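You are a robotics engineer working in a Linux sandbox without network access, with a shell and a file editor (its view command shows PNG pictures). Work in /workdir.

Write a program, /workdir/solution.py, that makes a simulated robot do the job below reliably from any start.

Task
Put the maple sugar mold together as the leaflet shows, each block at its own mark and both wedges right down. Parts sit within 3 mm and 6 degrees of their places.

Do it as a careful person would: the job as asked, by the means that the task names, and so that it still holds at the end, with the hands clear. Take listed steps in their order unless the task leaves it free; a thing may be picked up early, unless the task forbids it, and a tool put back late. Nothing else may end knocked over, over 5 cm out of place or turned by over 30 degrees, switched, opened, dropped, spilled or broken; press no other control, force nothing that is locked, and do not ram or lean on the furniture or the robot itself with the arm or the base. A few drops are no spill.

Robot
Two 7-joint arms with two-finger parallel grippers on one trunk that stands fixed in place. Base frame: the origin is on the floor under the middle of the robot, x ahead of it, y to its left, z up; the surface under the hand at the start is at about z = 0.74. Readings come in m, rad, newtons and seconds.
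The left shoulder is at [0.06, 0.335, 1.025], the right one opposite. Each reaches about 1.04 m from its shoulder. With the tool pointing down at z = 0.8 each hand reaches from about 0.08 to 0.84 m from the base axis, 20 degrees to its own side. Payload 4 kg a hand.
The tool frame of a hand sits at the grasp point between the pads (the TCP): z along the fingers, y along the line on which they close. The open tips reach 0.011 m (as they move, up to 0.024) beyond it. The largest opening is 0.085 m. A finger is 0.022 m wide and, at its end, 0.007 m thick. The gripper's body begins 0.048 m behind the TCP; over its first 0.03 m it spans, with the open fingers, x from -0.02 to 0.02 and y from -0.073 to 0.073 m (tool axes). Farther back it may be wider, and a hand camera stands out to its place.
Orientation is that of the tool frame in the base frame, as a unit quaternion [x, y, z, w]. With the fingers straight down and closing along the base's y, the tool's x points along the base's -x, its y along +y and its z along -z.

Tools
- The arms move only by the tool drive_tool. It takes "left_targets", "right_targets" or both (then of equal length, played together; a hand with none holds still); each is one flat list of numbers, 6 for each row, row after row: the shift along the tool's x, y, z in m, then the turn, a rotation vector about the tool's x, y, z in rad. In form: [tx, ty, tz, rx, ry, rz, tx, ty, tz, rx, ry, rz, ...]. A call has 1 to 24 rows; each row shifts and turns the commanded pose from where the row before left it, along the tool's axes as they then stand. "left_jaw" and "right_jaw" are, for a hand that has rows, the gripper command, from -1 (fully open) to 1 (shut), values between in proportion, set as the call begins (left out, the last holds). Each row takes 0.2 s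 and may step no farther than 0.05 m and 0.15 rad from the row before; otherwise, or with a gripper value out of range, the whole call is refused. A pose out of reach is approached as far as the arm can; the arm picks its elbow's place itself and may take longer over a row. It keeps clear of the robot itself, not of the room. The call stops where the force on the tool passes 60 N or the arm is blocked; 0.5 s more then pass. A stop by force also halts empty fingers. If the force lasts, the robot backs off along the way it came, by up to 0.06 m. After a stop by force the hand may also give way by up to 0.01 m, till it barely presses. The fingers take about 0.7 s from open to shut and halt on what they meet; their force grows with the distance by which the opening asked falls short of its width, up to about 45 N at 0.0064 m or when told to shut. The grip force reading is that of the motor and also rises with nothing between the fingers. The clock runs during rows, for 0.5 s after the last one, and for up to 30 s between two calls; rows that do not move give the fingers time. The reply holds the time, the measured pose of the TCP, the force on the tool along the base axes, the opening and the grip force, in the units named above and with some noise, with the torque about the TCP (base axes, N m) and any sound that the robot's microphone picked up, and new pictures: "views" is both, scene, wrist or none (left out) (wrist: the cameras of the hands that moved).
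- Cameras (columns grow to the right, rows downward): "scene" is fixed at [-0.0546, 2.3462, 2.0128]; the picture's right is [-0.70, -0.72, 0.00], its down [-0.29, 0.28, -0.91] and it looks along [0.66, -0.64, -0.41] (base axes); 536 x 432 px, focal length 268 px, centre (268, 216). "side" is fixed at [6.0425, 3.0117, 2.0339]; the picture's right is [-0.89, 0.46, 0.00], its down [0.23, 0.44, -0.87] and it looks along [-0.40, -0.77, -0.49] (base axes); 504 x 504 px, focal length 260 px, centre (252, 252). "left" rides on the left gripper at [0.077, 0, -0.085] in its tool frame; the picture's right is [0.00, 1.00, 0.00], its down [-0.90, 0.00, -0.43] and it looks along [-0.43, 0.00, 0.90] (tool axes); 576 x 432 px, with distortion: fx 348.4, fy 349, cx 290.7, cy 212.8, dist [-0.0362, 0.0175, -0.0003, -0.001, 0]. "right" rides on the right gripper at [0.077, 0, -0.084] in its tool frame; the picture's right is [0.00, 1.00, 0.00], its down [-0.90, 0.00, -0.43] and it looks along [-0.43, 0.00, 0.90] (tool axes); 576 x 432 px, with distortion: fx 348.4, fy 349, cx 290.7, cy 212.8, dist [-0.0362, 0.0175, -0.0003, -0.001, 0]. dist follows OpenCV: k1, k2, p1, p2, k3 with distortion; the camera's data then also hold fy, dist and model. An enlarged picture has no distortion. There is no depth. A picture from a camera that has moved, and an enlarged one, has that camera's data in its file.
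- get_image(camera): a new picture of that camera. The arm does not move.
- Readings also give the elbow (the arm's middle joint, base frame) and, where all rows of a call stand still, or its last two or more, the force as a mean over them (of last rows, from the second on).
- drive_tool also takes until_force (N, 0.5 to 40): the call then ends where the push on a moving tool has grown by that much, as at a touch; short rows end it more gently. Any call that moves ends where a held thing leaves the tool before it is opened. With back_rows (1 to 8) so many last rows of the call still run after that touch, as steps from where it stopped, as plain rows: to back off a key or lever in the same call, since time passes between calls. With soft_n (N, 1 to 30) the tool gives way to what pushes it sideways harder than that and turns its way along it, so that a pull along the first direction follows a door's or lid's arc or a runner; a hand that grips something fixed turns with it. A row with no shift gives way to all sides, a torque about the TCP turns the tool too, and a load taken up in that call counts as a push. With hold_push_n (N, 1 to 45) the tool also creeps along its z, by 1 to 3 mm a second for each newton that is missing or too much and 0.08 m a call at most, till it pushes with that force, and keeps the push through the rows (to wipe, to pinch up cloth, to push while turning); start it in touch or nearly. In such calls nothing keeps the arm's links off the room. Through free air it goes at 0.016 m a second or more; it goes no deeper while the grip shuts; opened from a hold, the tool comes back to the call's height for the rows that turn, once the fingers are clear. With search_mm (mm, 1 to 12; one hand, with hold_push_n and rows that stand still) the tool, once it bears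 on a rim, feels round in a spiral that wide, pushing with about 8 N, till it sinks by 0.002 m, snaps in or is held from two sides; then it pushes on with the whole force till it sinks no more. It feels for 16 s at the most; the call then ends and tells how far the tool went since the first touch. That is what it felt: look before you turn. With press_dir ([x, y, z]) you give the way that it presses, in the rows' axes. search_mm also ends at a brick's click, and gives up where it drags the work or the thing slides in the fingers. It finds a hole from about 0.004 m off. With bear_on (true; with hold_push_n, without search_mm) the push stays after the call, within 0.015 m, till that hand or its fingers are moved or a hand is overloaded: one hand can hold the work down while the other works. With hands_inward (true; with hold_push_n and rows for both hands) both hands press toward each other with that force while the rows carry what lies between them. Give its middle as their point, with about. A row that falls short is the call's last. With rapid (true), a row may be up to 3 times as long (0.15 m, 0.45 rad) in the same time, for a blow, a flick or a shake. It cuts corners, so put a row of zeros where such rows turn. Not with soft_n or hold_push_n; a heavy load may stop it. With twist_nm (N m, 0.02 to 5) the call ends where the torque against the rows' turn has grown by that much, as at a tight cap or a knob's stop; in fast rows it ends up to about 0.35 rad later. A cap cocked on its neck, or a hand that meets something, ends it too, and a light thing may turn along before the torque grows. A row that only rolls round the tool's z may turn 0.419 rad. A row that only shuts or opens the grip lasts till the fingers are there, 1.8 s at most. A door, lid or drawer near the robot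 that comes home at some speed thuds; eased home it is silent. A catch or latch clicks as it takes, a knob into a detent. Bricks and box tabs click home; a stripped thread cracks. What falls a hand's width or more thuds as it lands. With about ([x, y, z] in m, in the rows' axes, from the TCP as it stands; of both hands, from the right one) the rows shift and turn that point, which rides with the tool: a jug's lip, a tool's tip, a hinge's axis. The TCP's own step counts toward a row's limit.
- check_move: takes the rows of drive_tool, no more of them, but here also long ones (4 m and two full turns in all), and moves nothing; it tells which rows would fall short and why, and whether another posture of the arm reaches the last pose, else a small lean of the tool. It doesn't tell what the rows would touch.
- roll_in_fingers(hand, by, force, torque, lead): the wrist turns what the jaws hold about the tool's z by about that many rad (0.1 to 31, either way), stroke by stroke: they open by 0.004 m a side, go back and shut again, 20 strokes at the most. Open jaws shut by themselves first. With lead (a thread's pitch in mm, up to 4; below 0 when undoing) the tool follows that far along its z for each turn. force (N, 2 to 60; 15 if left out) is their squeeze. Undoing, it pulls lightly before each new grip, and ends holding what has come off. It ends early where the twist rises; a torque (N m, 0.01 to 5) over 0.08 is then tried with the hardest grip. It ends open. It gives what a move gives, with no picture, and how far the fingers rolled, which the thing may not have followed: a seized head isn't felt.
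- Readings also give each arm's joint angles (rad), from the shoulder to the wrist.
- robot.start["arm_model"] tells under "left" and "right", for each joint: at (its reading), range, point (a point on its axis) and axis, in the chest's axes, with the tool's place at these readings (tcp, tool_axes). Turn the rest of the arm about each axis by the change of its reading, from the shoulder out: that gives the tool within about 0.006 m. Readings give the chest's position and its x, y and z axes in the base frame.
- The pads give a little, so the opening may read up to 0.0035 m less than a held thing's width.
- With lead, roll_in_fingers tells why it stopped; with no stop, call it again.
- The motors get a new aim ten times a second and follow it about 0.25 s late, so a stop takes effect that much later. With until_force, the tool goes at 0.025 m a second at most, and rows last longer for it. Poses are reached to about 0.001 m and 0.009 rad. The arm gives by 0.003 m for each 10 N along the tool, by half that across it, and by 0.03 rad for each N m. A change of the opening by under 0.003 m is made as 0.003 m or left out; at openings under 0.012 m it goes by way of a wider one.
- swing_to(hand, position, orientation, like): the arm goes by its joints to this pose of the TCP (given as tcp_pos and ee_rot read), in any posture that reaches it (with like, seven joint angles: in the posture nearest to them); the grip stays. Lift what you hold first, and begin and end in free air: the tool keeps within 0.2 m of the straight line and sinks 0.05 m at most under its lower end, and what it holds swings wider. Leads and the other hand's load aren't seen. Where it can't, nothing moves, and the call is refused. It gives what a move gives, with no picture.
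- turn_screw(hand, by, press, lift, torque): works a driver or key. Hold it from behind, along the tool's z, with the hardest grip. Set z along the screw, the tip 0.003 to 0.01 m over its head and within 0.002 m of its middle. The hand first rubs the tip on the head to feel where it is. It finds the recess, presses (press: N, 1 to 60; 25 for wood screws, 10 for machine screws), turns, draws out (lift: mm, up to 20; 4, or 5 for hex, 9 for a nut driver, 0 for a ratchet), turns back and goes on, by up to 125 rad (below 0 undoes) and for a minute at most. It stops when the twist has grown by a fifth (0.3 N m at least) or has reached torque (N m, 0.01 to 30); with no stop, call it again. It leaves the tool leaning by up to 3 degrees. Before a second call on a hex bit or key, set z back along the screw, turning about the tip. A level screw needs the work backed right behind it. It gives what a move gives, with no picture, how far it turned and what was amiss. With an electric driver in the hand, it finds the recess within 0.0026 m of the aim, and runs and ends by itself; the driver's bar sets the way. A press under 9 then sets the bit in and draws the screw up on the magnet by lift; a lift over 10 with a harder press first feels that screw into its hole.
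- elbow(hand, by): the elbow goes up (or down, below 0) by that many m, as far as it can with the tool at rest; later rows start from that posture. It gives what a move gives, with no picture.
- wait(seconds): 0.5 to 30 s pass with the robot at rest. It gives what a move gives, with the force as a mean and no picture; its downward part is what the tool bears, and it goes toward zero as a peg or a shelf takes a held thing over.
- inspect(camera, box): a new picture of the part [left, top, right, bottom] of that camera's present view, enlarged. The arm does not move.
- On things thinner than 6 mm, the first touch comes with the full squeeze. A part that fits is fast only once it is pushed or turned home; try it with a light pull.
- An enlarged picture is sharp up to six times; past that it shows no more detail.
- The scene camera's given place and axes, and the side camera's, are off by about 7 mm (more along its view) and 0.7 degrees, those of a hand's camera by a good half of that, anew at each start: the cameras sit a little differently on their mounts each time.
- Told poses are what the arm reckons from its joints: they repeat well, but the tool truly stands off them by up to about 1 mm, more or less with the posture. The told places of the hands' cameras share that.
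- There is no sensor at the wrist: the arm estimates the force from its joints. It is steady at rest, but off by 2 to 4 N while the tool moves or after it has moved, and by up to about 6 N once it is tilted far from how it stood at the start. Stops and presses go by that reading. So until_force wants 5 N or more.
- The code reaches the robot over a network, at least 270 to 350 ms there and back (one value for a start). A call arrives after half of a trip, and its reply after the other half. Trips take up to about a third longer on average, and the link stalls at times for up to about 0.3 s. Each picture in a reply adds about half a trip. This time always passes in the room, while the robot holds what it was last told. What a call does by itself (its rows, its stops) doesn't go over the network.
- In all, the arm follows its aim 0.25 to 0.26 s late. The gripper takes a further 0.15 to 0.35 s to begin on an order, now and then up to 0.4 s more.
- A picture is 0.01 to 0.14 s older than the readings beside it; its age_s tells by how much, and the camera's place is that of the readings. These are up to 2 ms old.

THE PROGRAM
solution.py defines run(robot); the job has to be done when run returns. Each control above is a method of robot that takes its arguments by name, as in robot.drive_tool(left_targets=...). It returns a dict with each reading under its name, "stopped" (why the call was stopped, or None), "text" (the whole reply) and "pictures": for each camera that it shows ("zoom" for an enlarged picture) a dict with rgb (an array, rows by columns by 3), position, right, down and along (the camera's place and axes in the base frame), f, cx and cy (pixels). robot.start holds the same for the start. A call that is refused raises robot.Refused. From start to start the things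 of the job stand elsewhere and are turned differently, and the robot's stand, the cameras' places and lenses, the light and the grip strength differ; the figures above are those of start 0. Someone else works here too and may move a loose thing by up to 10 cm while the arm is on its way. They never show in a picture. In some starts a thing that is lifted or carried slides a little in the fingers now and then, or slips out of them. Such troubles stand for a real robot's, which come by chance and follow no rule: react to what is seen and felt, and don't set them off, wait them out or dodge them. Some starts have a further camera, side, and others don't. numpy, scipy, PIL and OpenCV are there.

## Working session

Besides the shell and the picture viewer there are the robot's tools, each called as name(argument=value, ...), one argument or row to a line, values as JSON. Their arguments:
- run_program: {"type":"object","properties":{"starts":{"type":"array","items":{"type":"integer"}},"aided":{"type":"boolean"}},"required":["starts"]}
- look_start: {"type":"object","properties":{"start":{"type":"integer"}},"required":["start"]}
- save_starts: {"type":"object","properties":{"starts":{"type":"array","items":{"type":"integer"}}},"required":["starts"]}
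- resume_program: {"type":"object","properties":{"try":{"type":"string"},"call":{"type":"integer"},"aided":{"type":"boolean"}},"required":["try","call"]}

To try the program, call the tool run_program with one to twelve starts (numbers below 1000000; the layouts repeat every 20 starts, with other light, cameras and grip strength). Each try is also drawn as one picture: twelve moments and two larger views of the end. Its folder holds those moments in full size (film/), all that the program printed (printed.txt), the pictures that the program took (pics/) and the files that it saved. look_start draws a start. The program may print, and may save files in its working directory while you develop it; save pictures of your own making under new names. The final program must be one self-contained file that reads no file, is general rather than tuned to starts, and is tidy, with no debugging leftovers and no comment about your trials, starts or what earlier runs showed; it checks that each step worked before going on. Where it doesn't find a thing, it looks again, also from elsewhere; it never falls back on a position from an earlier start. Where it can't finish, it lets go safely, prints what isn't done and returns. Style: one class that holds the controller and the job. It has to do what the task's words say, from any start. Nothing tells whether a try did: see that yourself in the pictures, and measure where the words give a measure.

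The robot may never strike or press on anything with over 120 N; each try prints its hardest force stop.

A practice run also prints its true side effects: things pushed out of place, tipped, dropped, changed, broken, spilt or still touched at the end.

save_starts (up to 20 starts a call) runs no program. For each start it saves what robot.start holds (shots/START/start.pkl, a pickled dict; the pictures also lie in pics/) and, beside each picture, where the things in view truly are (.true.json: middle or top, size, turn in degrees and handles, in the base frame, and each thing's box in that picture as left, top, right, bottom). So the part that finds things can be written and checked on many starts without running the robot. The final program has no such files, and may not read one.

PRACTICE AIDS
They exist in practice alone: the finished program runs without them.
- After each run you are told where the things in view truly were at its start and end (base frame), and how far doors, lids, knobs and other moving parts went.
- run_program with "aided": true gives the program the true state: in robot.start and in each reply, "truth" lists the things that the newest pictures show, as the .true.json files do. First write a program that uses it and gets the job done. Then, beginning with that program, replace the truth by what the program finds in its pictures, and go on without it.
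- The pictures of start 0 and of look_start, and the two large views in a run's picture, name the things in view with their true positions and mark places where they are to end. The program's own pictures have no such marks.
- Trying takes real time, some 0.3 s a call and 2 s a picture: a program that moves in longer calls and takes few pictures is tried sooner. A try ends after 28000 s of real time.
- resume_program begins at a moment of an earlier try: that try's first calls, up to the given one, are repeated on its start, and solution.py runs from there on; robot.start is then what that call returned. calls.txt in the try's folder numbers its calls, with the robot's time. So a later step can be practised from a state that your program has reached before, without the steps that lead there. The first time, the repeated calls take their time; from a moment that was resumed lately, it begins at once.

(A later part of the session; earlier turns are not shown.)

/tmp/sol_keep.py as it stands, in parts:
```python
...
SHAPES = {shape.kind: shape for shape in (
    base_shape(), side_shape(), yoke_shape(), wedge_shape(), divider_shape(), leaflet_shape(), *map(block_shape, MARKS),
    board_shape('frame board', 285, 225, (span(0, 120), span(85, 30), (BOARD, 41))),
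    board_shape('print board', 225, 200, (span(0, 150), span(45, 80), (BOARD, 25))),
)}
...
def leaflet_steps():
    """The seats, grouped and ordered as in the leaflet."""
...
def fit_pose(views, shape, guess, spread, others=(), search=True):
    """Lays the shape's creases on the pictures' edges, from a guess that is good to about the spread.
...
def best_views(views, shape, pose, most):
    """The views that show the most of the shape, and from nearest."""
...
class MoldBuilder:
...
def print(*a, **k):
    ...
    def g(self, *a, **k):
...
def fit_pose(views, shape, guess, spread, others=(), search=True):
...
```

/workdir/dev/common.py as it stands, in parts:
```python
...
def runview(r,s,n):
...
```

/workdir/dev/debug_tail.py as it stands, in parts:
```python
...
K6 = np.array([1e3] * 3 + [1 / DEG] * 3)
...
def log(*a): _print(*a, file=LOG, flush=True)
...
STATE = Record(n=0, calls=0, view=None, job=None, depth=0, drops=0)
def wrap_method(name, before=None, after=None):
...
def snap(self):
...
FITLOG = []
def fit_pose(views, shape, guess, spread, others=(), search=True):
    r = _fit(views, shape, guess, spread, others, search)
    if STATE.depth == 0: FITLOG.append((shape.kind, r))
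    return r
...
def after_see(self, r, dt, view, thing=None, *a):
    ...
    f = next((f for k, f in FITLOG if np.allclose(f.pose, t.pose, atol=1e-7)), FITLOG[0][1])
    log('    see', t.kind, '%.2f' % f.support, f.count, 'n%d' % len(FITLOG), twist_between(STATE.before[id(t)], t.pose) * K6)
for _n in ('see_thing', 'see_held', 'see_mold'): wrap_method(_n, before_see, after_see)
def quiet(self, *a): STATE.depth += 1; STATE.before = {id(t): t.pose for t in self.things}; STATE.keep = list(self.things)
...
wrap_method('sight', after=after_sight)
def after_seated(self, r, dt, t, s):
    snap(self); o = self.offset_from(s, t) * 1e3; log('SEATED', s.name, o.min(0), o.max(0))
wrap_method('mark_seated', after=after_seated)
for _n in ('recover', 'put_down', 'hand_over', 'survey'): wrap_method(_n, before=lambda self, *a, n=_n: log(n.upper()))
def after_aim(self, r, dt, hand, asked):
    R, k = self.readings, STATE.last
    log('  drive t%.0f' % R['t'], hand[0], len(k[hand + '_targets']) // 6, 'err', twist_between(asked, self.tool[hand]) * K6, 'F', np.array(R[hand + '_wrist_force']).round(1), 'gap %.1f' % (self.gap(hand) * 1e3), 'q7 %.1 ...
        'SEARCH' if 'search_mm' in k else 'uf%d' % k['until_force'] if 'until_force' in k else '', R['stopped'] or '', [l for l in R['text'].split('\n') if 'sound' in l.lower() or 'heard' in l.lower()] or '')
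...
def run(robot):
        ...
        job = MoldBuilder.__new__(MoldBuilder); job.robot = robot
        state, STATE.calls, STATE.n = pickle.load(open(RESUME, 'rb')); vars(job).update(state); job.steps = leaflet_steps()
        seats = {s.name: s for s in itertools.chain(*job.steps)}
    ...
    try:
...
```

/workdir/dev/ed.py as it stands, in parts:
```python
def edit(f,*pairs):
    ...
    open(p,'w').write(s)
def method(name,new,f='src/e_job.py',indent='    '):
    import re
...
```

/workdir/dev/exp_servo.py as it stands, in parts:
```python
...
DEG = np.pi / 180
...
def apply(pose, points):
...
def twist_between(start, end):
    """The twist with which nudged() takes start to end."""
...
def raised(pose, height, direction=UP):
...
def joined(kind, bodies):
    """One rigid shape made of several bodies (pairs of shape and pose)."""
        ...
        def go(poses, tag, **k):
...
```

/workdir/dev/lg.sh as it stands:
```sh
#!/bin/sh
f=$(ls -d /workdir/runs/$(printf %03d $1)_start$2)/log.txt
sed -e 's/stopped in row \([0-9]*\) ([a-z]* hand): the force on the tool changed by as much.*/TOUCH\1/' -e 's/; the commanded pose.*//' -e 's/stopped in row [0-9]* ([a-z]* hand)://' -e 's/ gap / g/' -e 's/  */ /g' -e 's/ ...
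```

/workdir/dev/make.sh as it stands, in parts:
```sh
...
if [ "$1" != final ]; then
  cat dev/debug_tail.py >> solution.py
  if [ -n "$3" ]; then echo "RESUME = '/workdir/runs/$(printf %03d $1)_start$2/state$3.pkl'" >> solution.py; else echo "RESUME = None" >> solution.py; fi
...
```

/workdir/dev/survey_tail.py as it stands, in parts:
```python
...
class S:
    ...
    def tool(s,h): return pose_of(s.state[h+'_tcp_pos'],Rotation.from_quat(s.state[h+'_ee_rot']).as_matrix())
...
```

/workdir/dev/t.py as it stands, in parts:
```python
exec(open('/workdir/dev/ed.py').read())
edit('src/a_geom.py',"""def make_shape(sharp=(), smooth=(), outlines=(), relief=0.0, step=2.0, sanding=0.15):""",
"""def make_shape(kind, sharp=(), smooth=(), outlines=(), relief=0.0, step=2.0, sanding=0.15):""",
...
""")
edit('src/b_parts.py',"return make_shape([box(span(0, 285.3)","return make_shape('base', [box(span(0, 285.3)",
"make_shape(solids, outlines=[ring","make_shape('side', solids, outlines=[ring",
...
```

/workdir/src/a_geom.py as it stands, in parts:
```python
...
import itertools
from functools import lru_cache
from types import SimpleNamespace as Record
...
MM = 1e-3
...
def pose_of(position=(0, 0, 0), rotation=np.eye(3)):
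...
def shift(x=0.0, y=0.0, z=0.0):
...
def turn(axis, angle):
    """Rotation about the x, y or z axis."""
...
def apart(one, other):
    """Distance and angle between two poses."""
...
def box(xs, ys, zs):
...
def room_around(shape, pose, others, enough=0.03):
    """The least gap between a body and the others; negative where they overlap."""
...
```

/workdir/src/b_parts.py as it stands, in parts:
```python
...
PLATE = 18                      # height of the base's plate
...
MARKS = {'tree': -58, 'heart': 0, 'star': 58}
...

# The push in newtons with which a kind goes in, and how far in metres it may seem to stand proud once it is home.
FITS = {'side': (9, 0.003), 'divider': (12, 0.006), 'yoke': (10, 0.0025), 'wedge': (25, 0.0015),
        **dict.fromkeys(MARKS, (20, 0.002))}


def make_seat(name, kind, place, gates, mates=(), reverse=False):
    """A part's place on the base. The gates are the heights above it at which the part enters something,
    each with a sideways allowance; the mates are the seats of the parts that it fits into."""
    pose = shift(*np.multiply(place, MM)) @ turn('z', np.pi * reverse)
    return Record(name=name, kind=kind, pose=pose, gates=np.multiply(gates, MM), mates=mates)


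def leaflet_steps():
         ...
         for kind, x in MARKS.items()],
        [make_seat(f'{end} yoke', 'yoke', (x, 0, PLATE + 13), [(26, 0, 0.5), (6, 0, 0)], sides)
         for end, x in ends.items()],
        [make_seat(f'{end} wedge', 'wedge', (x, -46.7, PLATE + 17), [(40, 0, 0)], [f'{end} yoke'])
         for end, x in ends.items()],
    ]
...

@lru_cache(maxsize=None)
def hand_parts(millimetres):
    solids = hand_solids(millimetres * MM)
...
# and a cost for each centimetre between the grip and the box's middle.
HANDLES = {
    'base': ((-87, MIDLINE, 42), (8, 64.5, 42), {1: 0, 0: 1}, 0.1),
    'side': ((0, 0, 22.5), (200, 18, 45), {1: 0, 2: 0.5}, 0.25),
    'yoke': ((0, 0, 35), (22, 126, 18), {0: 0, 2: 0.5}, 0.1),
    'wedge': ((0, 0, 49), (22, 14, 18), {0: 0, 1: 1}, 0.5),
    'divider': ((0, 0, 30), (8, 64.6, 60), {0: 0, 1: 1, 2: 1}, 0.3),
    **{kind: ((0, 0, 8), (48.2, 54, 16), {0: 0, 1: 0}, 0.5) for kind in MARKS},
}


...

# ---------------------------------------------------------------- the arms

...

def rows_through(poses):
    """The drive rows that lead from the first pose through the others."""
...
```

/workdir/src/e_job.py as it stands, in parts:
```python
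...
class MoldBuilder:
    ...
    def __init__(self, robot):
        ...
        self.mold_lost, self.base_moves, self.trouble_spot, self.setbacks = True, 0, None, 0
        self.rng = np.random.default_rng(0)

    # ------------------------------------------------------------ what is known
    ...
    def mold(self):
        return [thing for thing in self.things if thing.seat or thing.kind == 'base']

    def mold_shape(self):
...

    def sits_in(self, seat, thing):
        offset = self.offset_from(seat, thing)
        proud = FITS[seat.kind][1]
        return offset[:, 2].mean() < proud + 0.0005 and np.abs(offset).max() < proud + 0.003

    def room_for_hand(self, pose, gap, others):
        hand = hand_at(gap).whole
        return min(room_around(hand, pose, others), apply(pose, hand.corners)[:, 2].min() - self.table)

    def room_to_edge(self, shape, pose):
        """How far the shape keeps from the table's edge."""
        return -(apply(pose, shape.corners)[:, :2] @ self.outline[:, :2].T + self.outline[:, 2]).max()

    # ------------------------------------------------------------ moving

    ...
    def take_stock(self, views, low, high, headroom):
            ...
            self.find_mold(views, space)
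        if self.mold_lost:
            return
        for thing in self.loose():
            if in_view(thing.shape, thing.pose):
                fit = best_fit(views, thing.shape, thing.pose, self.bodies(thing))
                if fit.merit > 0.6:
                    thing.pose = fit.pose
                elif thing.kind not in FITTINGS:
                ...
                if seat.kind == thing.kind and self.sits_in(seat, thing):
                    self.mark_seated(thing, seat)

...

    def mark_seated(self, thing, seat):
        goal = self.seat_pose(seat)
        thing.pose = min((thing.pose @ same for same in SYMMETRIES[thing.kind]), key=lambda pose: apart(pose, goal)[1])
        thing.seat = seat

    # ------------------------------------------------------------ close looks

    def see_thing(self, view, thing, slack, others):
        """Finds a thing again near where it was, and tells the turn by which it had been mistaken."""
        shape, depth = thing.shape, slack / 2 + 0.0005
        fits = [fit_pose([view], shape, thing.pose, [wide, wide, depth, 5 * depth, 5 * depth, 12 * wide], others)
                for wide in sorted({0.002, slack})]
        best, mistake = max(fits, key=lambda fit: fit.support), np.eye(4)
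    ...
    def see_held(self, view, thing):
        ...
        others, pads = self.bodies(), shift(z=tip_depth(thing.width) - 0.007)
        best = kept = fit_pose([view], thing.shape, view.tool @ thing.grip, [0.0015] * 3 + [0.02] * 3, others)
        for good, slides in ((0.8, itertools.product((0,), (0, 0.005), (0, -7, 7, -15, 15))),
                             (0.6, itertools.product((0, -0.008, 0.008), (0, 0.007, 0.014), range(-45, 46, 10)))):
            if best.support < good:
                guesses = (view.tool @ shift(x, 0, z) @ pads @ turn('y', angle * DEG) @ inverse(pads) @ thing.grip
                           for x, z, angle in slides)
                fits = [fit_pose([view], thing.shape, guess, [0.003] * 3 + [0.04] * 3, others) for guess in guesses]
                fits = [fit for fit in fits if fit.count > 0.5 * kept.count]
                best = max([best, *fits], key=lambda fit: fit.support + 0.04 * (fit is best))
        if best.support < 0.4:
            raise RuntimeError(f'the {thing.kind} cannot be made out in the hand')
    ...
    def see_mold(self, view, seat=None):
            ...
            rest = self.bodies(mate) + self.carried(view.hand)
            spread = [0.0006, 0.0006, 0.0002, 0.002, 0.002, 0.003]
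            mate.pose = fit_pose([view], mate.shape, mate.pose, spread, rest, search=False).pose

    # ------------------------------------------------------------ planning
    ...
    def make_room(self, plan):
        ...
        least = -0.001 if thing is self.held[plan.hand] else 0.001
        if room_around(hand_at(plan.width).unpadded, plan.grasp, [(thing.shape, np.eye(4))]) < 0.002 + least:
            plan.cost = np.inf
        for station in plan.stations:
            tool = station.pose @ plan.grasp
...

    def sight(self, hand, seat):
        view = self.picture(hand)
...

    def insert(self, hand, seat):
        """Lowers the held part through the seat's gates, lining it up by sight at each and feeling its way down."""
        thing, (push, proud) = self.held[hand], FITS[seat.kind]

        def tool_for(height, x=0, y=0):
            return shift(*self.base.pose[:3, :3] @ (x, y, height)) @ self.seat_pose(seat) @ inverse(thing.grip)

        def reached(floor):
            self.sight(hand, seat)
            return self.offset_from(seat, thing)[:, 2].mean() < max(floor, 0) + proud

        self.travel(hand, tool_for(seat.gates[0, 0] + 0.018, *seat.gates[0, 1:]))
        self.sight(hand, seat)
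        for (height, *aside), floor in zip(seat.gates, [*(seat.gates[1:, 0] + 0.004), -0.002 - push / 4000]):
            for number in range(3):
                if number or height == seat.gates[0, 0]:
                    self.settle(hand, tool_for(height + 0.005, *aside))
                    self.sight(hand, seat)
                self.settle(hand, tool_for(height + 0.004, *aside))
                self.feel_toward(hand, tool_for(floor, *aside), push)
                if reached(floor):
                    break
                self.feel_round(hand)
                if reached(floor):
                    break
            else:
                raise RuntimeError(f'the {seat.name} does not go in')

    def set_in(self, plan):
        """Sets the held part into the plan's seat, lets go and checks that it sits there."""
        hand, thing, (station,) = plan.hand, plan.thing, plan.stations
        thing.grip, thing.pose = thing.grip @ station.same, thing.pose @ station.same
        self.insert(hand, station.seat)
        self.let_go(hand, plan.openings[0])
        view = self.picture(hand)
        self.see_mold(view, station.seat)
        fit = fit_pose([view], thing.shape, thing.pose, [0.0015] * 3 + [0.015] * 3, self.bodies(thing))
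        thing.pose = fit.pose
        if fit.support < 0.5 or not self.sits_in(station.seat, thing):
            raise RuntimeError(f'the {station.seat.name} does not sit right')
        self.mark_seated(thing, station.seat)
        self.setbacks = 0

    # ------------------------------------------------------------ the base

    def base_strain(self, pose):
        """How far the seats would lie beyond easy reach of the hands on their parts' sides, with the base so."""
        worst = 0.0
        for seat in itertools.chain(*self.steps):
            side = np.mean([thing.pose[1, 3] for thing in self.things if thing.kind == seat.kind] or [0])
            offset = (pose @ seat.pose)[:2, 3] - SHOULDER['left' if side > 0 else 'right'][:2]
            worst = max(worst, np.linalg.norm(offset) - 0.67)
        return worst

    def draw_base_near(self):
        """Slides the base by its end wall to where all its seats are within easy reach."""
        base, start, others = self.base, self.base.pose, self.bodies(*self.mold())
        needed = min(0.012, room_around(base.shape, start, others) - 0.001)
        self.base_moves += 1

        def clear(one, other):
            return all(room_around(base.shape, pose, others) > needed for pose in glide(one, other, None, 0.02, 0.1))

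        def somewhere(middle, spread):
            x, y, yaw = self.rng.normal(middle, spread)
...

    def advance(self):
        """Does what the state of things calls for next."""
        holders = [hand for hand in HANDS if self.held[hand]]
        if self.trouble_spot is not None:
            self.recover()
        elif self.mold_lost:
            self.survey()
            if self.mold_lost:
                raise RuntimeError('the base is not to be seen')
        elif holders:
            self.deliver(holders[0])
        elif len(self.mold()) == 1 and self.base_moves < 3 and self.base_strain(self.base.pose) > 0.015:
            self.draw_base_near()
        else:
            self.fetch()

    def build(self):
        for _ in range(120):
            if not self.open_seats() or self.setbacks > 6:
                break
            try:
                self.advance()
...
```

```bash
cd /workdir && cat > dev/seat2.py <<'EOF'
exec(open('/workdir/dev/common.py').read())
seats={s.name:s for s in itertools.chain(*leaflet_steps())}
for r,s,ns in ((15,2,(113,114,115)),(15,2,(129,130,131)),(15,9,(97,98,99))):
  for align in (0,1):
    V=[runview(r,s,n) for n in ns]; B=V[-1].bodies
    base=next(b[1] for b in B if b[0]=='base'); B=[(k,base@seats[n].pose if n else p,n) for k,p,n in B]
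    mold=joined('mold',[(SHAPES[k],inverse(base)@p) for k,p,n in B if n or k=='base']); rest=[(SHAPES[k],p) for k,p,n in B if not(n or k=='base')]
    if align:
        for v in V:
            f=fit_pose([v],mold,base,[.002]*3+[.003,.003,.005],rest); v.camera=base@inverse(f.pose)@v.camera; print('   view %.2f'%f.support,f.count,twist_between(base,f.pose)*([1e3]*3+[1/DEG]*3))
    else: print('mold %.2f'%fit_pose(V,mold,base,[.002]*3+[.003,.003,.005],rest).support)
    for me in B:
        if not me[2]: continue
        oth=[(SHAPES[b[0]],b[1]) for b in B if b is not me]; sh=SHAPES[me[0]]; out=[]
        for dz in (0,.004):
            goal=raised(me[1],-dz); g=fit_pose(V,sh,goal,[.001,.001,.003,.01,.01,.01],oth); o=(apply(g.pose,sh.corners)-apply(goal,sh.corners))@base[:3,:3]*1e3
            out.append('%.2f %4d xy %.1f z %4.1f %4.1f'%(g.support,g.count,np.abs(o[:,:2]).max(),o[:,2].min(),o[:,2].max()))
        print(s,align,'%-12s'%me[2][-12:],' | '.join(out))
EOF
python dev/seat2.py
```

```text
mold 0.82
2 0 in-edge side 0.87  844 xy 0.9 z -2.0 -0.8 | 0.87  841 xy 0.9 z  2.0  3.1
2 0 ed-edge side 0.88  842 xy 0.6 z -1.2 -0.9 | 0.88  843 xy 0.6 z  2.7  3.1
2 0 ter the tree 0.95  360 xy 0.7 z -1.7 -1.6 | 0.95  360 xy 0.7 z  2.2  2.4
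2 0 er the heart 0.94  382 xy 0.9 z -1.5 -1.3 | 0.94  383 xy 0.9 z  2.5  2.6
2 0 ter the star 0.94  137 xy 0.6 z -1.4 -1.2 | 0.94  137 xy 0.6 z  2.6  2.8
2 0 tree block   0.90  486 xy 0.2 z -1.8 -1.8 | 0.90  485 xy 0.2 z  2.1  2.1
2 0 star block   0.82  295 xy 0.4 z -2.0 -1.8 | 0.82  294 xy 0.5 z  1.9  2.1
2 0 ee-end wedge 0.90  313 xy 0.5 z -0.7 -0.6 | 0.90  313 xy 0.5 z  3.2  3.3
2 0 ree-end yoke 0.91  890 xy 0.5 z -1.4 -1.3 | 0.91  891 xy 0.6 z  2.5  2.6
2 0 heart block  0.90  519 xy 0.3 z -1.8 -1.7 | 0.90  519 xy 0.3 z  2.1  2.2
2 0 tar-end yoke 0.94   86 xy 1.3 z -1.1 -1.0 | 0.94   86 xy 1.5 z  2.7  2.8
   view 0.80 1058 [-0.09 -0.03 -0.71 -0.04  0.04  0.  ]
   view 0.85 1970 [-0.21 -0.02 -0.42 -0.02 -0.01 -0.03]
   view 0.84 2195 [-0.24  0.38 -1.31  0.04 -0.09 -0.13]
2 1 in-edge side 0.88  942 xy 0.4 z -0.1  0.3 | 0.88  916 xy 0.4 z  3.8  4.2
2 1 ed-edge side 0.88  954 xy 0.2 z  0.1  0.3 | 0.88  940 xy 0.2 z  4.0  4.3
2 1 ter the tree 0.94  367 xy 0.5 z -0.3 -0.2 | 0.94  366 xy 0.6 z  3.6  3.8
2 1 er the heart 0.93  386 xy 0.6 z -0.2 -0.1 | 0.93  385 xy 0.6 z  3.7  3.9
2 1 ter the star 0.95  137 xy 0.3 z -0.3 -0.2 | 0.95  137 xy 0.4 z  3.7  3.8
2 1 tree block   0.88  530 xy 0.1 z -0.6 -0.5 | 0.88  531 xy 0.1 z  3.3  3.4
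2 1 star block   0.85  294 xy 0.2 z -0.5 -0.3 | 0.84  294 xy 0.3 z  3.4  3.6
2 1 ee-end wedge 0.90  312 xy 0.6 z  0.3  0.4 | 0.90  311 xy 0.6 z  4.2  4.3
2 1 ree-end yoke 0.90  886 xy 0.5 z  0.1  0.2 | 0.90  887 xy 0.5 z  3.9  4.0
2 1 heart block  0.89  476 xy 0.3 z -0.5 -0.4 | 0.89  491 xy 0.3 z  3.4  3.5
2 1 tar-end yoke 0.93   88 xy 0.9 z -0.1  0.0 | 0.93   90 xy 1.2 z  3.6  3.9
mold 0.70
2 0 in-edge side 0.80  714 xy 1.0 z -2.4 -1.3 | 0.80  710 xy 0.9 z  1.5  2.4
2 0 ed-edge side 0.77  833 xy 0.3 z -3.0 -1.0 | 0.77  829 xy 0.4 z  0.9  2.8
2 0 ter the tree 0.93  306 xy 0.9 z -1.2 -1.0 | 0.93  306 xy 0.8 z  2.7  2.9
2 0 er the heart 0.91  344 xy 0.9 z -1.6 -1.5 | 0.92  344 xy 0.9 z  2.3  2.4
2 0 ter the star 0.87  403 xy 0.6 z -1.7 -1.6 | 0.87  403 xy 0.6 z  2.2  2.3
2 0 tree block   0.87  145 xy 0.4 z -1.4 -1.4 | 0.87  152 xy 0.2 z  2.2  2.4
2 0 star block   0.76  328 xy 0.4 z -2.2 -2.1 | 0.76  328 xy 0.3 z  1.5  1.7
2 0 ee-end wedge 0.84  159 xy 0.4 z -0.9 -0.8 | 0.84  162 xy 0.4 z  3.2  3.2
2 0 ree-end yoke 0.85  547 xy 0.7 z -1.5 -0.8 | 0.85  548 xy 0.7 z  2.4  3.1
2 0 heart block  0.80  203 xy 0.5 z -2.0 -1.9 | 0.81  203 xy 0.5 z  1.8  1.9
2 0 tar-end yoke 0.37 1151 xy 0.6 z  2.9  3.0 | 0.36 1137 xy 0.8 z  4.8  4.9
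   view 0.76 1173 [-0.52  0.96 -1.05  0.01 -0.1  -0.16]
   view 0.70 1059 [-0.54  0.07 -1.63  0.02 -0.05 -0.15]
   view 0.67 1066 [-0.96 -0.09 -0.63  0.03 -0.09 -0.08]
2 1 in-edge side 0.81  727 xy 1.0 z -0.0  0.1 | 0.81  726 xy 1.0 z  3.9  4.0
2 1 ed-edge side 0.81 1138 xy 0.5 z -0.1  0.4 | 0.78  960 xy 0.4 z  3.6  4.2
2 1 ter the tree 0.93  310 xy 0.2 z -0.0  0.0 | 0.93  312 xy 0.2 z  3.9  3.9
2 1 er the heart 0.91  352 xy 0.3 z -0.2 -0.1 | 0.91  352 xy 0.3 z  3.7  3.8
2 1 ter the star 0.88  399 xy 0.1 z -0.3 -0.2 | 0.88  398 xy 0.1 z  3.6  3.7
2 1 tree block   0.85  173 xy 0.2 z  0.4  0.6 | 0.85  173 xy 0.1 z  4.2  4.4
2 1 star block   0.75  345 xy 0.2 z -0.2 -0.2 | 0.75  343 xy 0.1 z  3.6  3.6
2 1 ee-end wedge 0.86  176 xy 0.2 z  0.8  0.9 | 0.85  169 xy 0.2 z  4.8  4.8
2 1 ree-end yoke 0.84  544 xy 0.6 z -0.4  0.2 | 0.84  543 xy 0.6 z  3.5  4.1
2 1 heart block  0.81  208 xy 0.3 z  0.1  0.2 | 0.80  208 xy 0.2 z  3.9  4.0
2 1 tar-end yoke 0.37 1162 xy 1.0 z  3.2  3.4 | 0.36 1135 xy 1.3 z  5.7  5.8
mold 0.85
9 0 in-edge side 0.90  258 xy 0.7 z -0.2 -0.1 | 0.90  257 xy 0.7 z  3.6  3.8
9 0 ed-edge side 0.89  495 xy 0.7 z -0.4 -0.0 | 0.89  495 xy 0.7 z  3.4  3.9
9 0 er the heart 0.93  209 xy 0.6 z -0.2  0.1 | 0.93  209 xy 0.4 z  3.6  3.8
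9 0 ter the tree 0.93  149 xy 0.9 z -0.6 -0.5 | 0.93  143 xy 0.9 z  2.0  2.2
9 0 ter the star 0.00    0 xy 0.0 z  0.0  0.0 | 0.00    0 xy 0.0 z  0.0  0.0
9 0 tree block   0.90  165 xy 0.8 z -0.2  0.0 | 0.89  165 xy 0.7 z  3.5  3.8
9 0 heart block  0.91  224 xy 0.6 z -0.2 -0.1 | 0.91  224 xy 0.6 z  3.6  3.7
9 0 ree-end yoke 0.87  955 xy 0.7 z -0.3 -0.2 | 0.87  956 xy 0.6 z  3.4  3.5
9 0 star block   0.94   85 xy 1.0 z  0.1  0.2 | 0.93   87 xy 0.8 z  3.9  4.0
   view 0.91 1346 [-0.41 -0.39 -1.08 -0.02  0.02 -0.03]
   view 0.89 1569 [ 0.18 -0.26 -1.39 -0.01  0.02 -0.04]
   view 0.86 632 [-0.33  0.59 -1.23 -0.05  0.   -0.01]
9 1 in-edge side 0.92  303 xy 0.6 z  0.3  0.7 | 0.91  303 xy 0.6 z  4.2  4.6
9 1 ed-edge side 0.91  753 xy 0.9 z  0.3  0.9 | 0.89  621 xy 0.3 z  4.2  4.2
9 1 er the heart 0.96  213 xy 0.1 z -0.1  0.1 | 0.96  212 xy 0.3 z  3.5  3.5
9 1 ter the tree 0.94  178 xy 1.3 z -0.8 -0.6 | 0.93  155 xy 0.8 z  2.4  2.7
9 1 ter the star 0.00    0 xy 0.0 z  0.0  0.0 | 0.00    0 xy 0.0 z  0.0  0.0
9 1 tree block   0.94  166 xy 0.3 z  0.0  0.2 | 0.93  166 xy 0.3 z  3.7  3.9
9 1 heart block  0.91  227 xy 0.4 z  0.1  0.2 | 0.91  226 xy 0.6 z  3.9  3.9
9 1 ree-end yoke 0.89  947 xy 0.3 z -0.1  0.1 | 0.88  944 xy 0.3 z  3.7  3.8
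9 1 star block   0.94   88 xy 0.4 z  0.3  0.5 | 0.94   88 xy 0.3 z  4.2  4.3
```

```bash
cd /workdir && cp -r src src_v2 && cat > /tmp/e1.py <<'EOF'
exec(open('/workdir/dev/ed.py').read())
edit('src/b_parts.py',
"""# The push in newtons with which a kind goes in, and how far in metres it may seem to stand proud once it is home.
FITS = {'side': (9, 0.003), 'divider': (12, 0.006), 'yoke': (10, 0.0025), 'wedge': (25, 0.0015),
        **dict.fromkeys(MARKS, (20, 0.002))}
""",
"""# The push in newtons with which a kind goes in, and how far in metres it may seem to stand proud in the hand.
FITS = {'side': (10, 0.003), 'divider': (12, 0.006), 'yoke': (10, 0.0025), 'wedge': (8, 0.007),
        **dict.fromkeys(MARKS, (20, 0.002))}
""",
'''def make_seat(name, kind, place, gates, mates=(), reverse=False):
    """A part's place on the base. The gates are the heights above it at which the part enters something,
    each with a sideways allowance; the mates are the seats of the parts that it fits into."""
    pose = shift(*np.multiply(place, MM)) @ turn('z', np.pi * reverse)
    return Record(name=name, kind=kind, pose=pose, gates=np.multiply(gates, MM), mates=mates)
''',
'''def make_seat(name, kind, place, gates, mates=(), reverse=False, release=0):
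    """A part's place on the base.

    The gates are the heights above it at which the part enters something, each with a sideways allowance. The mates
    are the seats of the parts that it fits into. With a release, the part is let go that high and then pressed home.
    """
    pose = shift(*np.multiply(place, MM)) @ turn('z', np.pi * reverse)
    return Record(name=name, kind=kind, pose=pose, gates=np.multiply(gates, MM), mates=mates, release=release * MM)
''',
"(x, 0, PLATE + 13), [(26, 0, 0.5), (6, 0, 0)], sides)", "(x, -0.4, PLATE + 13), [(26, 0, 0.7), (6, 0, 0)], sides)",
"""        [make_seat(f'{end} wedge', 'wedge', (x, -46.7, PLATE + 17), [(40, 0, 0)], [f'{end} yoke'])
""","""        # A wedge that is pushed in by the hand would tip its yoke like a seesaw.
        [make_seat(f'{end} wedge', 'wedge', (x, -47.1, PLATE + 17), [(40, 0, 0.5)], [f'{end} yoke'], release=22)
""",
"""HANDLES = {
    'base': ((-87, MIDLINE, 42), (8, 64.5, 42), {1: 0, 0: 1}, 0.1),
    'side': ((0, 0, 22.5), (200, 18, 45), {1: 0, 2: 0.5}, 0.25),
    'yoke': ((0, 0, 35), (22, 126, 18), {0: 0, 2: 0.5}, 0.1),
    'wedge': ((0, 0, 49), (22, 14, 18), {0: 0, 1: 1}, 0.5),
    'divider': ((0, 0, 30), (8, 64.6, 60), {0: 0, 1: 1, 2: 1}, 0.3),
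    **{kind: ((0, 0, 8), (48.2, 54, 16), {0: 0, 1: 0}, 0.5) for kind in MARKS},
}
""","""HANDLES = {
    'base': [((-87, MIDLINE, 42), (8, 64.5, 42), {1: 0, 0: 1}, 0.1)],
    'side': [((0, 0, 22.5), (200, 18, 45), {1: 0, 2: 0.5}, 0.25)],
    'yoke': [((0, 0, 35), (22, 126, 18), {0: 0, 2: 0.5}, 0.1)],
    'wedge': [((0, 0, 49), (22, 14, 18), {0: 0, 1: 1}, 0.5), ((0, 0, 25), (10, 7.9, 24), {0: 0.5, 1: 0.5}, 0.2)],
    'divider': [((0, 0, 30), (8, 64.6, 60), {0: 0, 1: 1, 2: 1}, 0.3)],
    **{kind: [((0, 0, 8), (48.2, 54, 16), {0: 0, 1: 0}, 0.5)] for kind in MARKS},
}
""")
s=open('/workdir/src/b_parts.py').read()
a=s.index('@lru_cache(maxsize=None)\ndef grasps_for'); b=s.index('# ---------------------------------------------------------------- the arms')
s=s[:a]+'''def grasps_across(middle, size, axis, lever_cost):
    """Tool poses that grip a box across one axis, each with a cost that favours broad, balanced holds."""
    closing = np.eye(3)[axis]
    face = box(*([0] if index == axis else np.arange(0.5, length) - length / 2 for index, length in enumerate(size)))
    for angle in np.arange(0, 360, 15) * DEG:
        approach = cv2.Rodrigues(closing * angle)[0] @ np.roll(closing, 1)
        lateral = np.cross(closing, approach)
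        across, along = face @ lateral, face @ approach
        count = int((across.max() - 4) / 6)
        for offset, depth in itertools.product(np.arange(-count, count + 1) * 6, (5, 7, 9, 11, 14, 18, 23)):
            band = np.abs(across - offset) < 10
            tip = along[band].min() + depth
            touched = face[band & (along < tip)]
            if len(touched) >= 45:
                tcp = (middle + offset * lateral + tip * approach) * MM - tip_depth(size[axis] * MM) * approach
                cost = 2.5 * np.exp(-len(touched) / 200) + lever_cost * np.linalg.norm(touched.mean(0)) / 10
                yield from ((pose_of(tcp, np.c_[flip * lateral, flip * closing, approach]), cost) for flip in (1, -1))


@lru_cache(maxsize=None)
def grasps_for(kind):
    """Tool poses in the part's frame, with the widths gripped and the costs."""
    grasps = [(pose, size[axis] * MM, cost + extra)
              for middle, size, axes, lever_cost in HANDLES[kind] for axis, extra in axes.items()
              for pose, cost in grasps_across(middle, size, axis, lever_cost)]
    poses, widths, costs = map(np.array, zip(*grasps))
    return Record(poses=poses, widths=widths, costs=costs)


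'''+s[b:]
s=s.replace('''def rows_through(poses):''','''def swayed(poses, direction):
    """The poses moved a little to and fro, with which a part slips past a rim that it just misses."""
    return [raised(pose, 0.0011 * np.sin(index * np.pi / 4), direction) for index, pose in enumerate(poses)]


def rows_through(poses):''')
open('/workdir/src/b_parts.py','w').write(s)

method('sits_in','''
    def sits_in(self, seat, thing):
        offset = self.offset_from(seat, thing)
        return offset[:, 2].mean() < 0.002 and np.abs(offset).max() < 0.004

    def started_part(self):
        """A loose part that stands in its seat and only wants pressing home, and that seat."""
        for thing, seat in itertools.product(self.loose(), self.open_seats()):
            if seat.release and seat.kind == thing.kind:
                offset = np.abs(self.offset_from(seat, thing))
                if offset[:, :2].mean(0).max() < 0.005 and offset.max() < seat.release + 0.012:
                    return thing, seat
        return None
''')
method('mark_seated','''
    def mark_seated(self, thing, seat):
        thing.pose, thing.seat = self.seat_pose(seat), seat

    def seen_seated(self, views, thing, seat):
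        """Whether the views show the thing in the seat; None where they show too little of it."""
        spread = [0.001, 0.001, 0.003, 0.01, 0.01, 0.01]
        fit = fit_pose(views, thing.shape, self.seat_pose(seat), spread, self.bodies(thing))
        if fit.count < 50 * len(views):
            return None
        return fit.support > 0.62 and self.sits_in(seat, Record(kind=thing.kind, shape=thing.shape, pose=fit.pose))
''')
edit('src/e_job.py',
"""        if self.mold_lost:
            return
        for thing in self.loose():
            if in_view""","""        if self.mold_lost:
            return
        for thing in self.mold()[1:]:
            if self.seen_seated(best_views(views, thing.shape, thing.pose, 3), thing, thing.seat) is False:
                thing.seat = None
        for thing in self.loose():
            if in_view""",
"""        for thing in self.loose():
            for seat in self.open_seats():
                if seat.kind == thing.kind and self.sits_in(seat, thing):
                    self.mark_seated(thing, seat)
""","""        for seat in itertools.chain(*self.steps):
            for thing in self.loose():
                if seat.kind == thing.kind and self.sits_in(seat, thing):
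                    self.mark_seated(thing, seat)
""",
"""        return [thing for thing in self.things if thing.seat or thing.kind == 'base']
""","""        return [self.base, *(thing for thing in self.things if thing.seat)] if self.base else []
""",
"""                best = max([best, *fits], key=lambda fit: fit.support + 0.04 * (fit is best))
""","""                best = max([best, *fits], key=merit)
""",
"""        best = kept = fit_pose([view], thing.shape, view.tool @ thing.grip, [0.0015] * 3 + [0.02] * 3, others)
""","""        best = kept = fit_pose([view], thing.shape, view.tool @ thing.grip, [0.0015] * 3 + [0.02] * 3, others)

        def merit(fit):
            return fit.support + 0.04 * (fit is kept) - min(0.6 * apart(kept.pose, fit.pose)[1], 0.2)

""",
"""            spread = [0.0006, 0.0006, 0.0002, 0.002, 0.002, 0.003]
            mate.pose = fit_pose([view], mate.shape, mate.pose, spread, rest, search=False).pose
""","""            fit = fit_pose([view], mate.shape, self.seat_pose(mate.seat), [0.0006] * 2 + [0.0002, 0.002, 0.002, 0.004], rest)
            if fit.support < 0.55 and fit.count > 100:
                raise RuntimeError(f'the {mate.seat.name} is out of its seat')
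            mate.pose = fit.pose
""",
"""        if room_around(hand_at(plan.width).unpadded, plan.grasp, [(thing.shape, np.eye(4))]) < 0.002 + least:
            plan.cost = np.inf
""","""        for hand in (hand_at(plan.width).unpadded, hand_at(plan.width + 0.008).whole):
            if room_around(hand, plan.grasp, [(thing.shape, np.eye(4))]) < 0.002 + least:
                plan.cost = np.inf
""")
method('insert','''
    def insert(self, hand, seat):
        """Lowers the held part through the seat's gates, lining it up by sight at each and feeling its way down."""
        thing, (push, proud) = self.held[hand], FITS[seat.kind]

        def tool_for(height, x=0, y=0):
            return shift(*self.base.pose[:3, :3] @ (x, y, height)) @ self.seat_pose(seat) @ inverse(thing.grip)

        def reached(floor):
            self.sight(hand, seat)
            heights = self.offset_from(seat, thing)[:, 2]
            return heights.mean() < max(floor, 0) + proud and np.ptp(heights) < 0.004

        self.travel(hand, tool_for(seat.gates[0, 0] + 0.018, *seat.gates[0, 1:]))
        self.sight(hand, seat)
        floors = [*(seat.gates[1:, 0] + 0.004), seat.release or -0.002 - push / 4000]
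        for (height, *aside), floor in zip(seat.gates, floors):
            for number in range(3):
                if number or height == seat.gates[0, 0]:
                    self.settle(hand, tool_for(height + 0.006, *aside))
                    self.sight(hand, seat)
                above, below = tool_for(height + 0.004, *aside), tool_for(height - 0.0041, *aside)
                self.settle(hand, above)
                way = swayed(glide(above, below, step=0.00025), self.base.pose[:3, 0])
                self.drive(hand, way + glide(below, tool_for(floor, *aside), step=0.002), until_force=push)
                if reached(floor):
                    break
                if seat.kind not in ('yoke', 'wedge'):
                    self.feel_round(hand)
                    if reached(floor):
                        break
            else:
                raise RuntimeError(f'the {seat.name} does not go in')
''')
method('set_in','''
    def set_in(self, plan):
        """Sets the held part into the plan's seat and lets go."""
        hand, thing, (station,) = plan.hand, plan.thing, plan.stations
        thing.grip, thing.pose = thing.grip @ station.same, thing.pose @ station.same
        self.insert(hand, station.seat)
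        self.let_go(hand, plan.openings[0])
        if not station.seat.release:
            self.check_seat(hand, thing, station.seat)

    def press_home(self, thing, seat):
        """Presses a part that stands in its seat right down with the shut fingertips."""
        plan = self.choose(self.options(thing, self.pick_station(thing)))
        if not plan:
            raise RuntimeError(f'the {seat.name} cannot be reached')

        def on_top(height):
            top = apply(self.seat_pose(seat), (0, 0, thing.shape.high[2] + height))
            return pose_of(top, (thing.pose @ plan.grasp)[:3, :3]) @ shift(z=-tip_depth(0))

        self.travel(plan.hand, on_top(0.06), 0)
        self.see_mold(self.picture(plan.hand), seat)
        self.settle(plan.hand, on_top(seat.release + 0.012))
        self.feel_toward(plan.hand, on_top(-0.006), 15)
        self.back_off(plan.hand, 0.06)
        self.set_gap(plan.hand, 0.05)
        self.check_seat(plan.hand, thing, seat)

    def check_seat(self, hand, thing, seat):
        view = self.picture(hand)
        self.see_mold(view, seat)
        if not self.seen_seated([view], thing, seat):
            raise RuntimeError(f'the {seat.name} does not sit right')
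        self.mark_seated(thing, seat)
        self.setbacks = 0
''')
method('advance','''
    def advance(self):
        """Does what the state of things calls for next."""
        holders = [hand for hand in HANDS if self.held[hand]]
        if self.trouble_spot is not None:
            self.recover()
        elif self.mold_lost:
            self.survey()
            if self.mold_lost:
                raise RuntimeError('the base is not to be seen')
        elif holders:
            self.deliver(holders[0])
        elif not self.open_seats():
            self.done = bool(self.look_round(self.base.pose[:3, 3])) and not self.mold_lost and not self.open_seats()
        elif self.started_part():
            self.press_home(*self.started_part())
        elif len(self.mold()) == 1 and self.base_moves < 3 and self.base_strain(self.base.pose) > 0.015:
            self.draw_base_near()
        else:
            self.fetch()
''')
method('build','''
    def clear_hands(self):
        """Puts down whatever is still held, and draws both hands away."""
        for hand in (self.active, OTHER[self.active]):
            for step in (self.put_down, self.lay_down, self.park):
                if self.held[hand] or step == self.park:
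                    with suppress(RuntimeError, self.robot.Refused):
                        step(hand)

    def build(self):
        for _ in range(120):
            if self.done or self.setbacks > 6:
                break
            try:
                self.advance()
            except (RuntimeError, self.robot.Refused) as trouble:
                print(f'Setback: {trouble}.')
                self.setbacks += 1
                self.trouble_spot = (self.tool[self.active] @ shift(z=0.03))[:3, 3]
                for thing in filter(None, self.held.values()):
                    thing.troubles += 1
        self.clear_hands()
        empty = [seat.name for seat in itertools.chain(*self.steps) if not self.at_seat(seat.name)]
        print('The mold is put together.' if self.done else f'Not done: {", ".join(empty) or "the last check"}.')
''')
edit('src/e_job.py',
"""    def sight(self, hand, seat):""",'''    def lay_down(self, hand):
        """Lowers the held thing where it is until it bears on something, and lets go."""
        self.feel_toward(hand, raised(self.aim[hand], self.table - self.aim[hand][2, 3]), 7, 0.005)
        self.let_go(hand, self.gap(hand) + 0.01)

    def sight(self, hand, seat):''',
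"""        self.rng = np.random.default_rng(0)
""","""        self.rng, self.done = np.random.default_rng(0), False
""")
edit('src/a_geom.py',"from functools import","from contextlib import suppress\nfrom functools import")
edit('dev/debug_tail.py',
"""    log('    see', t.kind, '%.2f' % f.support, f.count, 'n%d' % len(FITLOG), twist_between(STATE.before[id(t)], t.pose) * K6)
""","""    mates = [(k, '%.2f' % g.support, g.count) for k, g in FITLOG if k != 'mold'] if t is self.base else ''
    log('    see', t.kind, '%.2f' % f.support, f.count, 'n%d' % len(FITLOG), twist_between(STATE.before[id(t)], t.pose) * K6, *[' '.join(map(str, m)) for m in mates])
""",
"""def after_seated(self, r, dt, t, s):
    snap(self); o = self.offset_from(s, t) * 1e3; log('SEATED', s.name, o.min(0), o.max(0))
""","""def after_seated(self, r, dt, t, s):
    snap(self); log('SEATED', s.name)
def after_seen(self, r, dt, views, t, s):
    f = STATE.lastfit; o = self.offset_from(s, Record(kind=t.kind, shape=t.shape, pose=f.pose)) * 1e3
    if not r or len(views) == 1 or not self.open_seats(): log('   check', s.name[-12:], r, '%.2f' % f.support, f.count, o.min(0).round(1), o.max(0).round(1))
wrap_method('seen_seated', after=after_seen)
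""",
"""    if STATE.depth == 0: FITLOG""","""    STATE.lastfit = r
    if STATE.depth == 0: FITLOG""",
"'hand_over', 'survey')","'hand_over', 'survey', 'press_home')",
"vars(job).update(state);","job.done = False; vars(job).update(state);")
EOF
python /tmp/e1.py && dev/make.sh 15 9 324
```

```text
1770 solution.py
```

resume_program(
  try="runs/015_start9",
  call=324,
)

```text
start 9: the program ran to its end; ended at 1047 s after 268 calls; force stops 0; side effects: none; picture: runs/017_start9/film.png
truly, at the start (base frame, m): mold base middle [0.669, -0.018, 0.771], turned 163.0 degrees; tree block middle [0.525, -0.383, 0.749], turned 110.0 degrees; heart block middle [0.553, -0.202, 0.757], turned 96.0 degrees; star block middle [0.574, -0.273, 0.76], turned -114.0 degrees; divider middle [0.714, -0.237, 0.783], turned -85.0 degrees; divider middle [0.718, -0.296, 0.783], turned -85.0 degrees; divider middle [0.723, -0.356, 0.783], turned -85.0 degrees; mold side middle [0.58, 0.309, 0.773], turned -92.0 degrees; yoke middle [0.743, 0.432, 0.768], turned 150.0 degrees; wedge middle [0.757, 0.337, 0.781], turned -92.0 degrees; mold side middle [0.632, 0.307, 0.773], turned 88.0 degrees; yoke middle [0.75, 0.151, 0.768], turned -124.0 degrees; wedge middle [0.754, 0.267, 0.781], turned -92.0 degrees; mold frame board middle [0.67, 0.305, 0.76], turned -92.0 degrees; mold print board middle [0.674, -0.3, 0.752], turned -85.0 degrees
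truly, at the end (base frame, m): mold base middle [0.534, 0.041, 0.771], turned 164.0 degrees; tree block middle [0.589, 0.022, 0.767], turned 164.0 degrees; heart block middle [0.533, 0.037, 0.767], turned 165.0 degrees; star block middle [0.477, 0.053, 0.767], turned 165.0 degrees; divider middle [0.449, 0.061, 0.788], turned -16.0 degrees; divider middle [0.505, 0.046, 0.788], turned -16.0 degrees; divider middle [0.561, 0.03, 0.788], turned -16.0 degrees; mold side middle [0.523, 0.002, 0.78], turned -16.0 degrees; yoke middle [0.644, 0.01, 0.793], turned 164.0 degrees; wedge middle [0.656, 0.055, 0.804], turned 164.0 degrees; mold side middle [0.543, 0.073, 0.78], turned 164.0 degrees; yoke middle [0.426, 0.072, 0.793], turned 164.0 degrees; wedge middle [0.439, 0.116, 0.804], turned 164.0 degrees; battery charger middle [0.56, 0.78, 0.89], turned 90.0 degrees; mold print board middle [0.674, -0.3, 0.752], turned -85.0 degrees; mold frame board middle [0.67, 0.305, 0.76], turned -92.0 degrees
Setback: the yoke slipped out of the left hand.
Setback: the yoke slipped out of the right hand.
The mold is put together.
seated 12 t 1047.0 cpu 39
```

```bash
cd /workdir && dev/lg.sh 17 9 > /tmp/l.txt; grep -n "PRESS_HOME" /tmp/l.txt; n=$(grep -n "SEATED star-end yoke" /tmp/l.txt | tail -1 | cut -d: -f1); grep -E "SAID|SEATED|check|TOUCH|SEARCH" /tmp/l.txt | cut -c1-130; tail -n +$n /tmp/l.txt | cut -c1-130 | sed -n 14,58p
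```

```text
272:PRESS_HOME
334:PRESS_HOME
 check ree-end yoke True 0.94 301 [-0.9 0.3 -1.8] [-0.7 0.5 -1.3]
SEATED tree-end yoke
SAID Setback: the yoke slipped out of the left hand.
 at check_holds:956 < drive:967 < travel:1047 < insert:1498 < set_in:1523 < deliver:1445 < advance:1625 < build:1648
 check ter the tree None 0.95 122 [-1. -0.1 -0.4] [-0.1 -0.1 -0.3]
 check ter the star None 0.00 0 [0. 0. 0.] [0. 0. 0.]
 check star block None 0.89 68 [-0. -0.5 -0.5] [0.1 -0.3 -0.3]
SAID Setback: the yoke slipped out of the right hand.
 at check_holds:956 < drive:967 < travel:1047 < insert:1498 < set_in:1523 < deliver:1445 < advance:1625 < build:1648
 drive t840 r 13 err [-0.51 0.43 10.02 -0.12 0.18 0.13] F [1.4 0.6 0.9] g22.0 q7 0.1 uf10 TOUCH13
 check tar-end yoke True 0.92 301 [-0.5 -0.1 -1. ] [0.2 0.1 -0.6]
SEATED star-end yoke
 check ee-end wedge True 0.97 75 [0.1 -0.2 -1.8] [0.2 -0.2 -1.7]
SEATED tree-end wedge
 drive t975 l 16 err [0.86 0.22 17.39 -0.23 0.11 -0.34] F [-0.8 1.2 1.5] g22.0 q7 -1.4 uf8 TOUCH12
 check ar-end wedge True 0.99 98 [-0.3 0.6 0.5] [-0.2 0.7 0.6]
SEATED star-end wedge
 check in-edge side True 0.86 1073 [-0.7 -0.8 0.3] [-0.6 -0.1 0.8]
 check ed-edge side True 0.85 1103 [-0.4 -0.1 0.5] [-0.3 0.1 0.8]
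 check er the heart True 0.89 374 [0.1 -0.2 -0.7] [0.4 -0.1 -0.6]
 check ter the tree True 0.88 372 [0.1 -0.2 -0.7] [0.2 -0.1 -0.7]
 check ter the star True 0.88 409 [0.6 0. -0.4] [0.7 0.1 -0.4]
 check tree block True 0.89 320 [-0.1 -0.8 -0.1] [0. -0.7 0.1]
 check heart block True 0.92 400 [-0.3 -0. -0.1] [-0.1 0.2 0.1]
 check ar-end wedge True 0.86 294 [-0.3 0.4 0.8] [-0.2 0.6 0.9]
 check ee-end wedge True 0.87 338 [0.6 0.4 0.5] [0.8 0.4 0.6]
 check ree-end yoke True 0.87 901 [-0.9 0.3 -0.8] [-0.5 0.6 -0.2]
 check star block True 0.78 542 [-0.1 -0.5 -0.2] [0.2 -0.2 -0.2]
 check tar-end yoke True 0.83 879 [-0.7 -0.1 -0.6] [0.6 0.3 -0.3]
SAID The mold is put together.
SAID seated 12 t 1047.0 cpu 39
 pic 120 left
 see wedge 0.94 109 n1 [0.38 -0.3 2.18 -0.21 0.03 -0.06]
 drive t883 l 1 err [0.45 -0.71 -0.63 0.06 0.03 -0.02] F [0.4 -0.1 1.6] g44.1 q7 -2.8 
 drive t886 l 8 err [0.09 -1.78 -0.74 0.06 0.15 -0.01] F [0.4 0.9 0.5] g44.1 q7 -2.8 uf9 
 drive t888 l 1 err [-0.02 -1.32 -0.39 0.05 0. -0.01] F [0.3 0.8 0.6] g22.0 q7 -2.8 
 drive t890 l 5 err [-0.22 -0.26 -0.12 0.04 0. -0.01] F [0. 2.2 0.3] g22.0 q7 -2.8 
 pic 121 left
 see wedge 0.96 139 n1 [-1.53 0.43 -0.59 0.48 1.33 0.01]
CHECKPOINT 510
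CHOOSE wedge left ['tree-end wedge'] cost 0.01 tip [-0.05 -0.52 46.59] dir [-0.01 -0.02 -1. ] w 22 [32.] lean [1.] of 4 0.0s
 drive t896 l 16 err [-0.9 -0.27 -0. 0.06 -0.2 0.04] F [0.4 0.4 2.1] g22.0 q7 -1.4 
 pic 122 left
 see wedge 0.85 156 n1 [-0.18 -0.58 1.1 0.17 0.08 0.13]
 see base 0.75 1414 n2 [0.16 0.04 1.01 -0.12 0.04 0.05] yoke 0.93 184
 offset [1.69 -0.38 58.14] [1.85 0. 58.26]
 drive t899 l 2 err [-0.54 0.27 0.8 -0.11 -0.19 -0.23] F [0.1 0.1 2.4] g22.0 q7 -1.4 
 pic 123 left
 see wedge 0.82 156 n1 [0.12 -0.05 0.07 0.1 -0.11 -0.01]
 see base 0.83 1306 n2 [-0.07 0.34 -0.04 -0.01 0.01 0.02] yoke 0.92 174
 offset [-0.02 1.08 46.44] [0.41 1.21 46.6 ]
 drive t902 l 1 err [-0.51 -0.49 -0.18 -0.1 0.19 -0.3 ] F [0.8 -0.1 1.9] g22.0 q7 -1.4 
 drive t908 l 24 err [-0.75 -0.37 1.41 -0.1 0.19 -0.3 ] F [0.1 1.4 0.8] g22.0 q7 -1.4 uf8 
 drive t912 l 16 err [-0.19 -0.26 1.52 -0.1 0.19 -0.3 ] F [-0.4 -1. 0.4] g22.0 q7 -1.4 uf8 
 pic 124 left
 see wedge 0.85 112 n1 [-0.04 0.32 -0.56 -0.17 0.04 -0.24]
 see base 0.82 1101 n2 [-0.03 -0.07 -0.19 -0.02 0.01 -0.01] yoke 0.91 139
 offset [0.29 1.37 23.16] [0.44 1.82 23.26]
 drive t916 l 1 err [-0.16 -0.11 1.32 -0.07 0.16 0.24] F [-0.4 -0.6 0.9] g31.5 q7 -1.4 
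 drive t918 l 6 err [-0.1 0.04 1.03 -0. 0. 0. ] F [0. 1.8 0.8] g31.5 q7 -1.5 
CHECKPOINT 524
PRESS_HOME
CHOOSE wedge left [] cost 0.71 tip [0. -0. 39.5] dir [0. -0. -1.] w 22 [44.] lean [0.] of 690 0.0s
 drive t920 l 3 err [-0.3 0.31 1.58 0.06 0.01 -0.26] F [0.9 1.7 1.2] g0.0 q7 -1.4 
 pic 125 left
 see base 0.83 1374 n2 [0.14 0.14 0.02 0.02 -0.02 0.02] yoke 0.90 133
 drive t924 l 3 err [0.14 0.49 0.23 0.15 0.08 -0.1 ] F [1.1 -1.1 1.9] g0.0 q7 -1.4 
 drive t929 l 21 err [-0.03 -0.06 4.43 0.04 -0.15 -0.09] F [-2.4 1.8 6.1] g0.0 q7 -1.4 uf15 
 drive t931 l 6 err [-0.15 0.76 -4.1 0.02 0.16 -0. ] F [-1.3 0. 0.2] g0.0 q7 -1.4 
 drive t933 l 1 err [-0.1 -0.4 0.2 0. -0. 0. ] F [-1.3 -0.1 0.4] g50.0 q7 -1.4 
 pic 126 left
 see base 0.84 1309 n2 [-0.02 -0.13 0. -0.01 -0. 0.01] yoke 0.89 132
 check ee-end wedge True 0.97 75 [0.1 -0.2 -1.8] [0.2 -0.2 -1.7]
SEATED tree-end wedge
CHECKPOINT 534
CHOOSE wedge left ['star-end wedge'] cost 1.80 tip [0. -0. 46.5] dir [0. -0. -1.] w 22 [44. 32.] lean [0. 0.] of 800 0.2s
```

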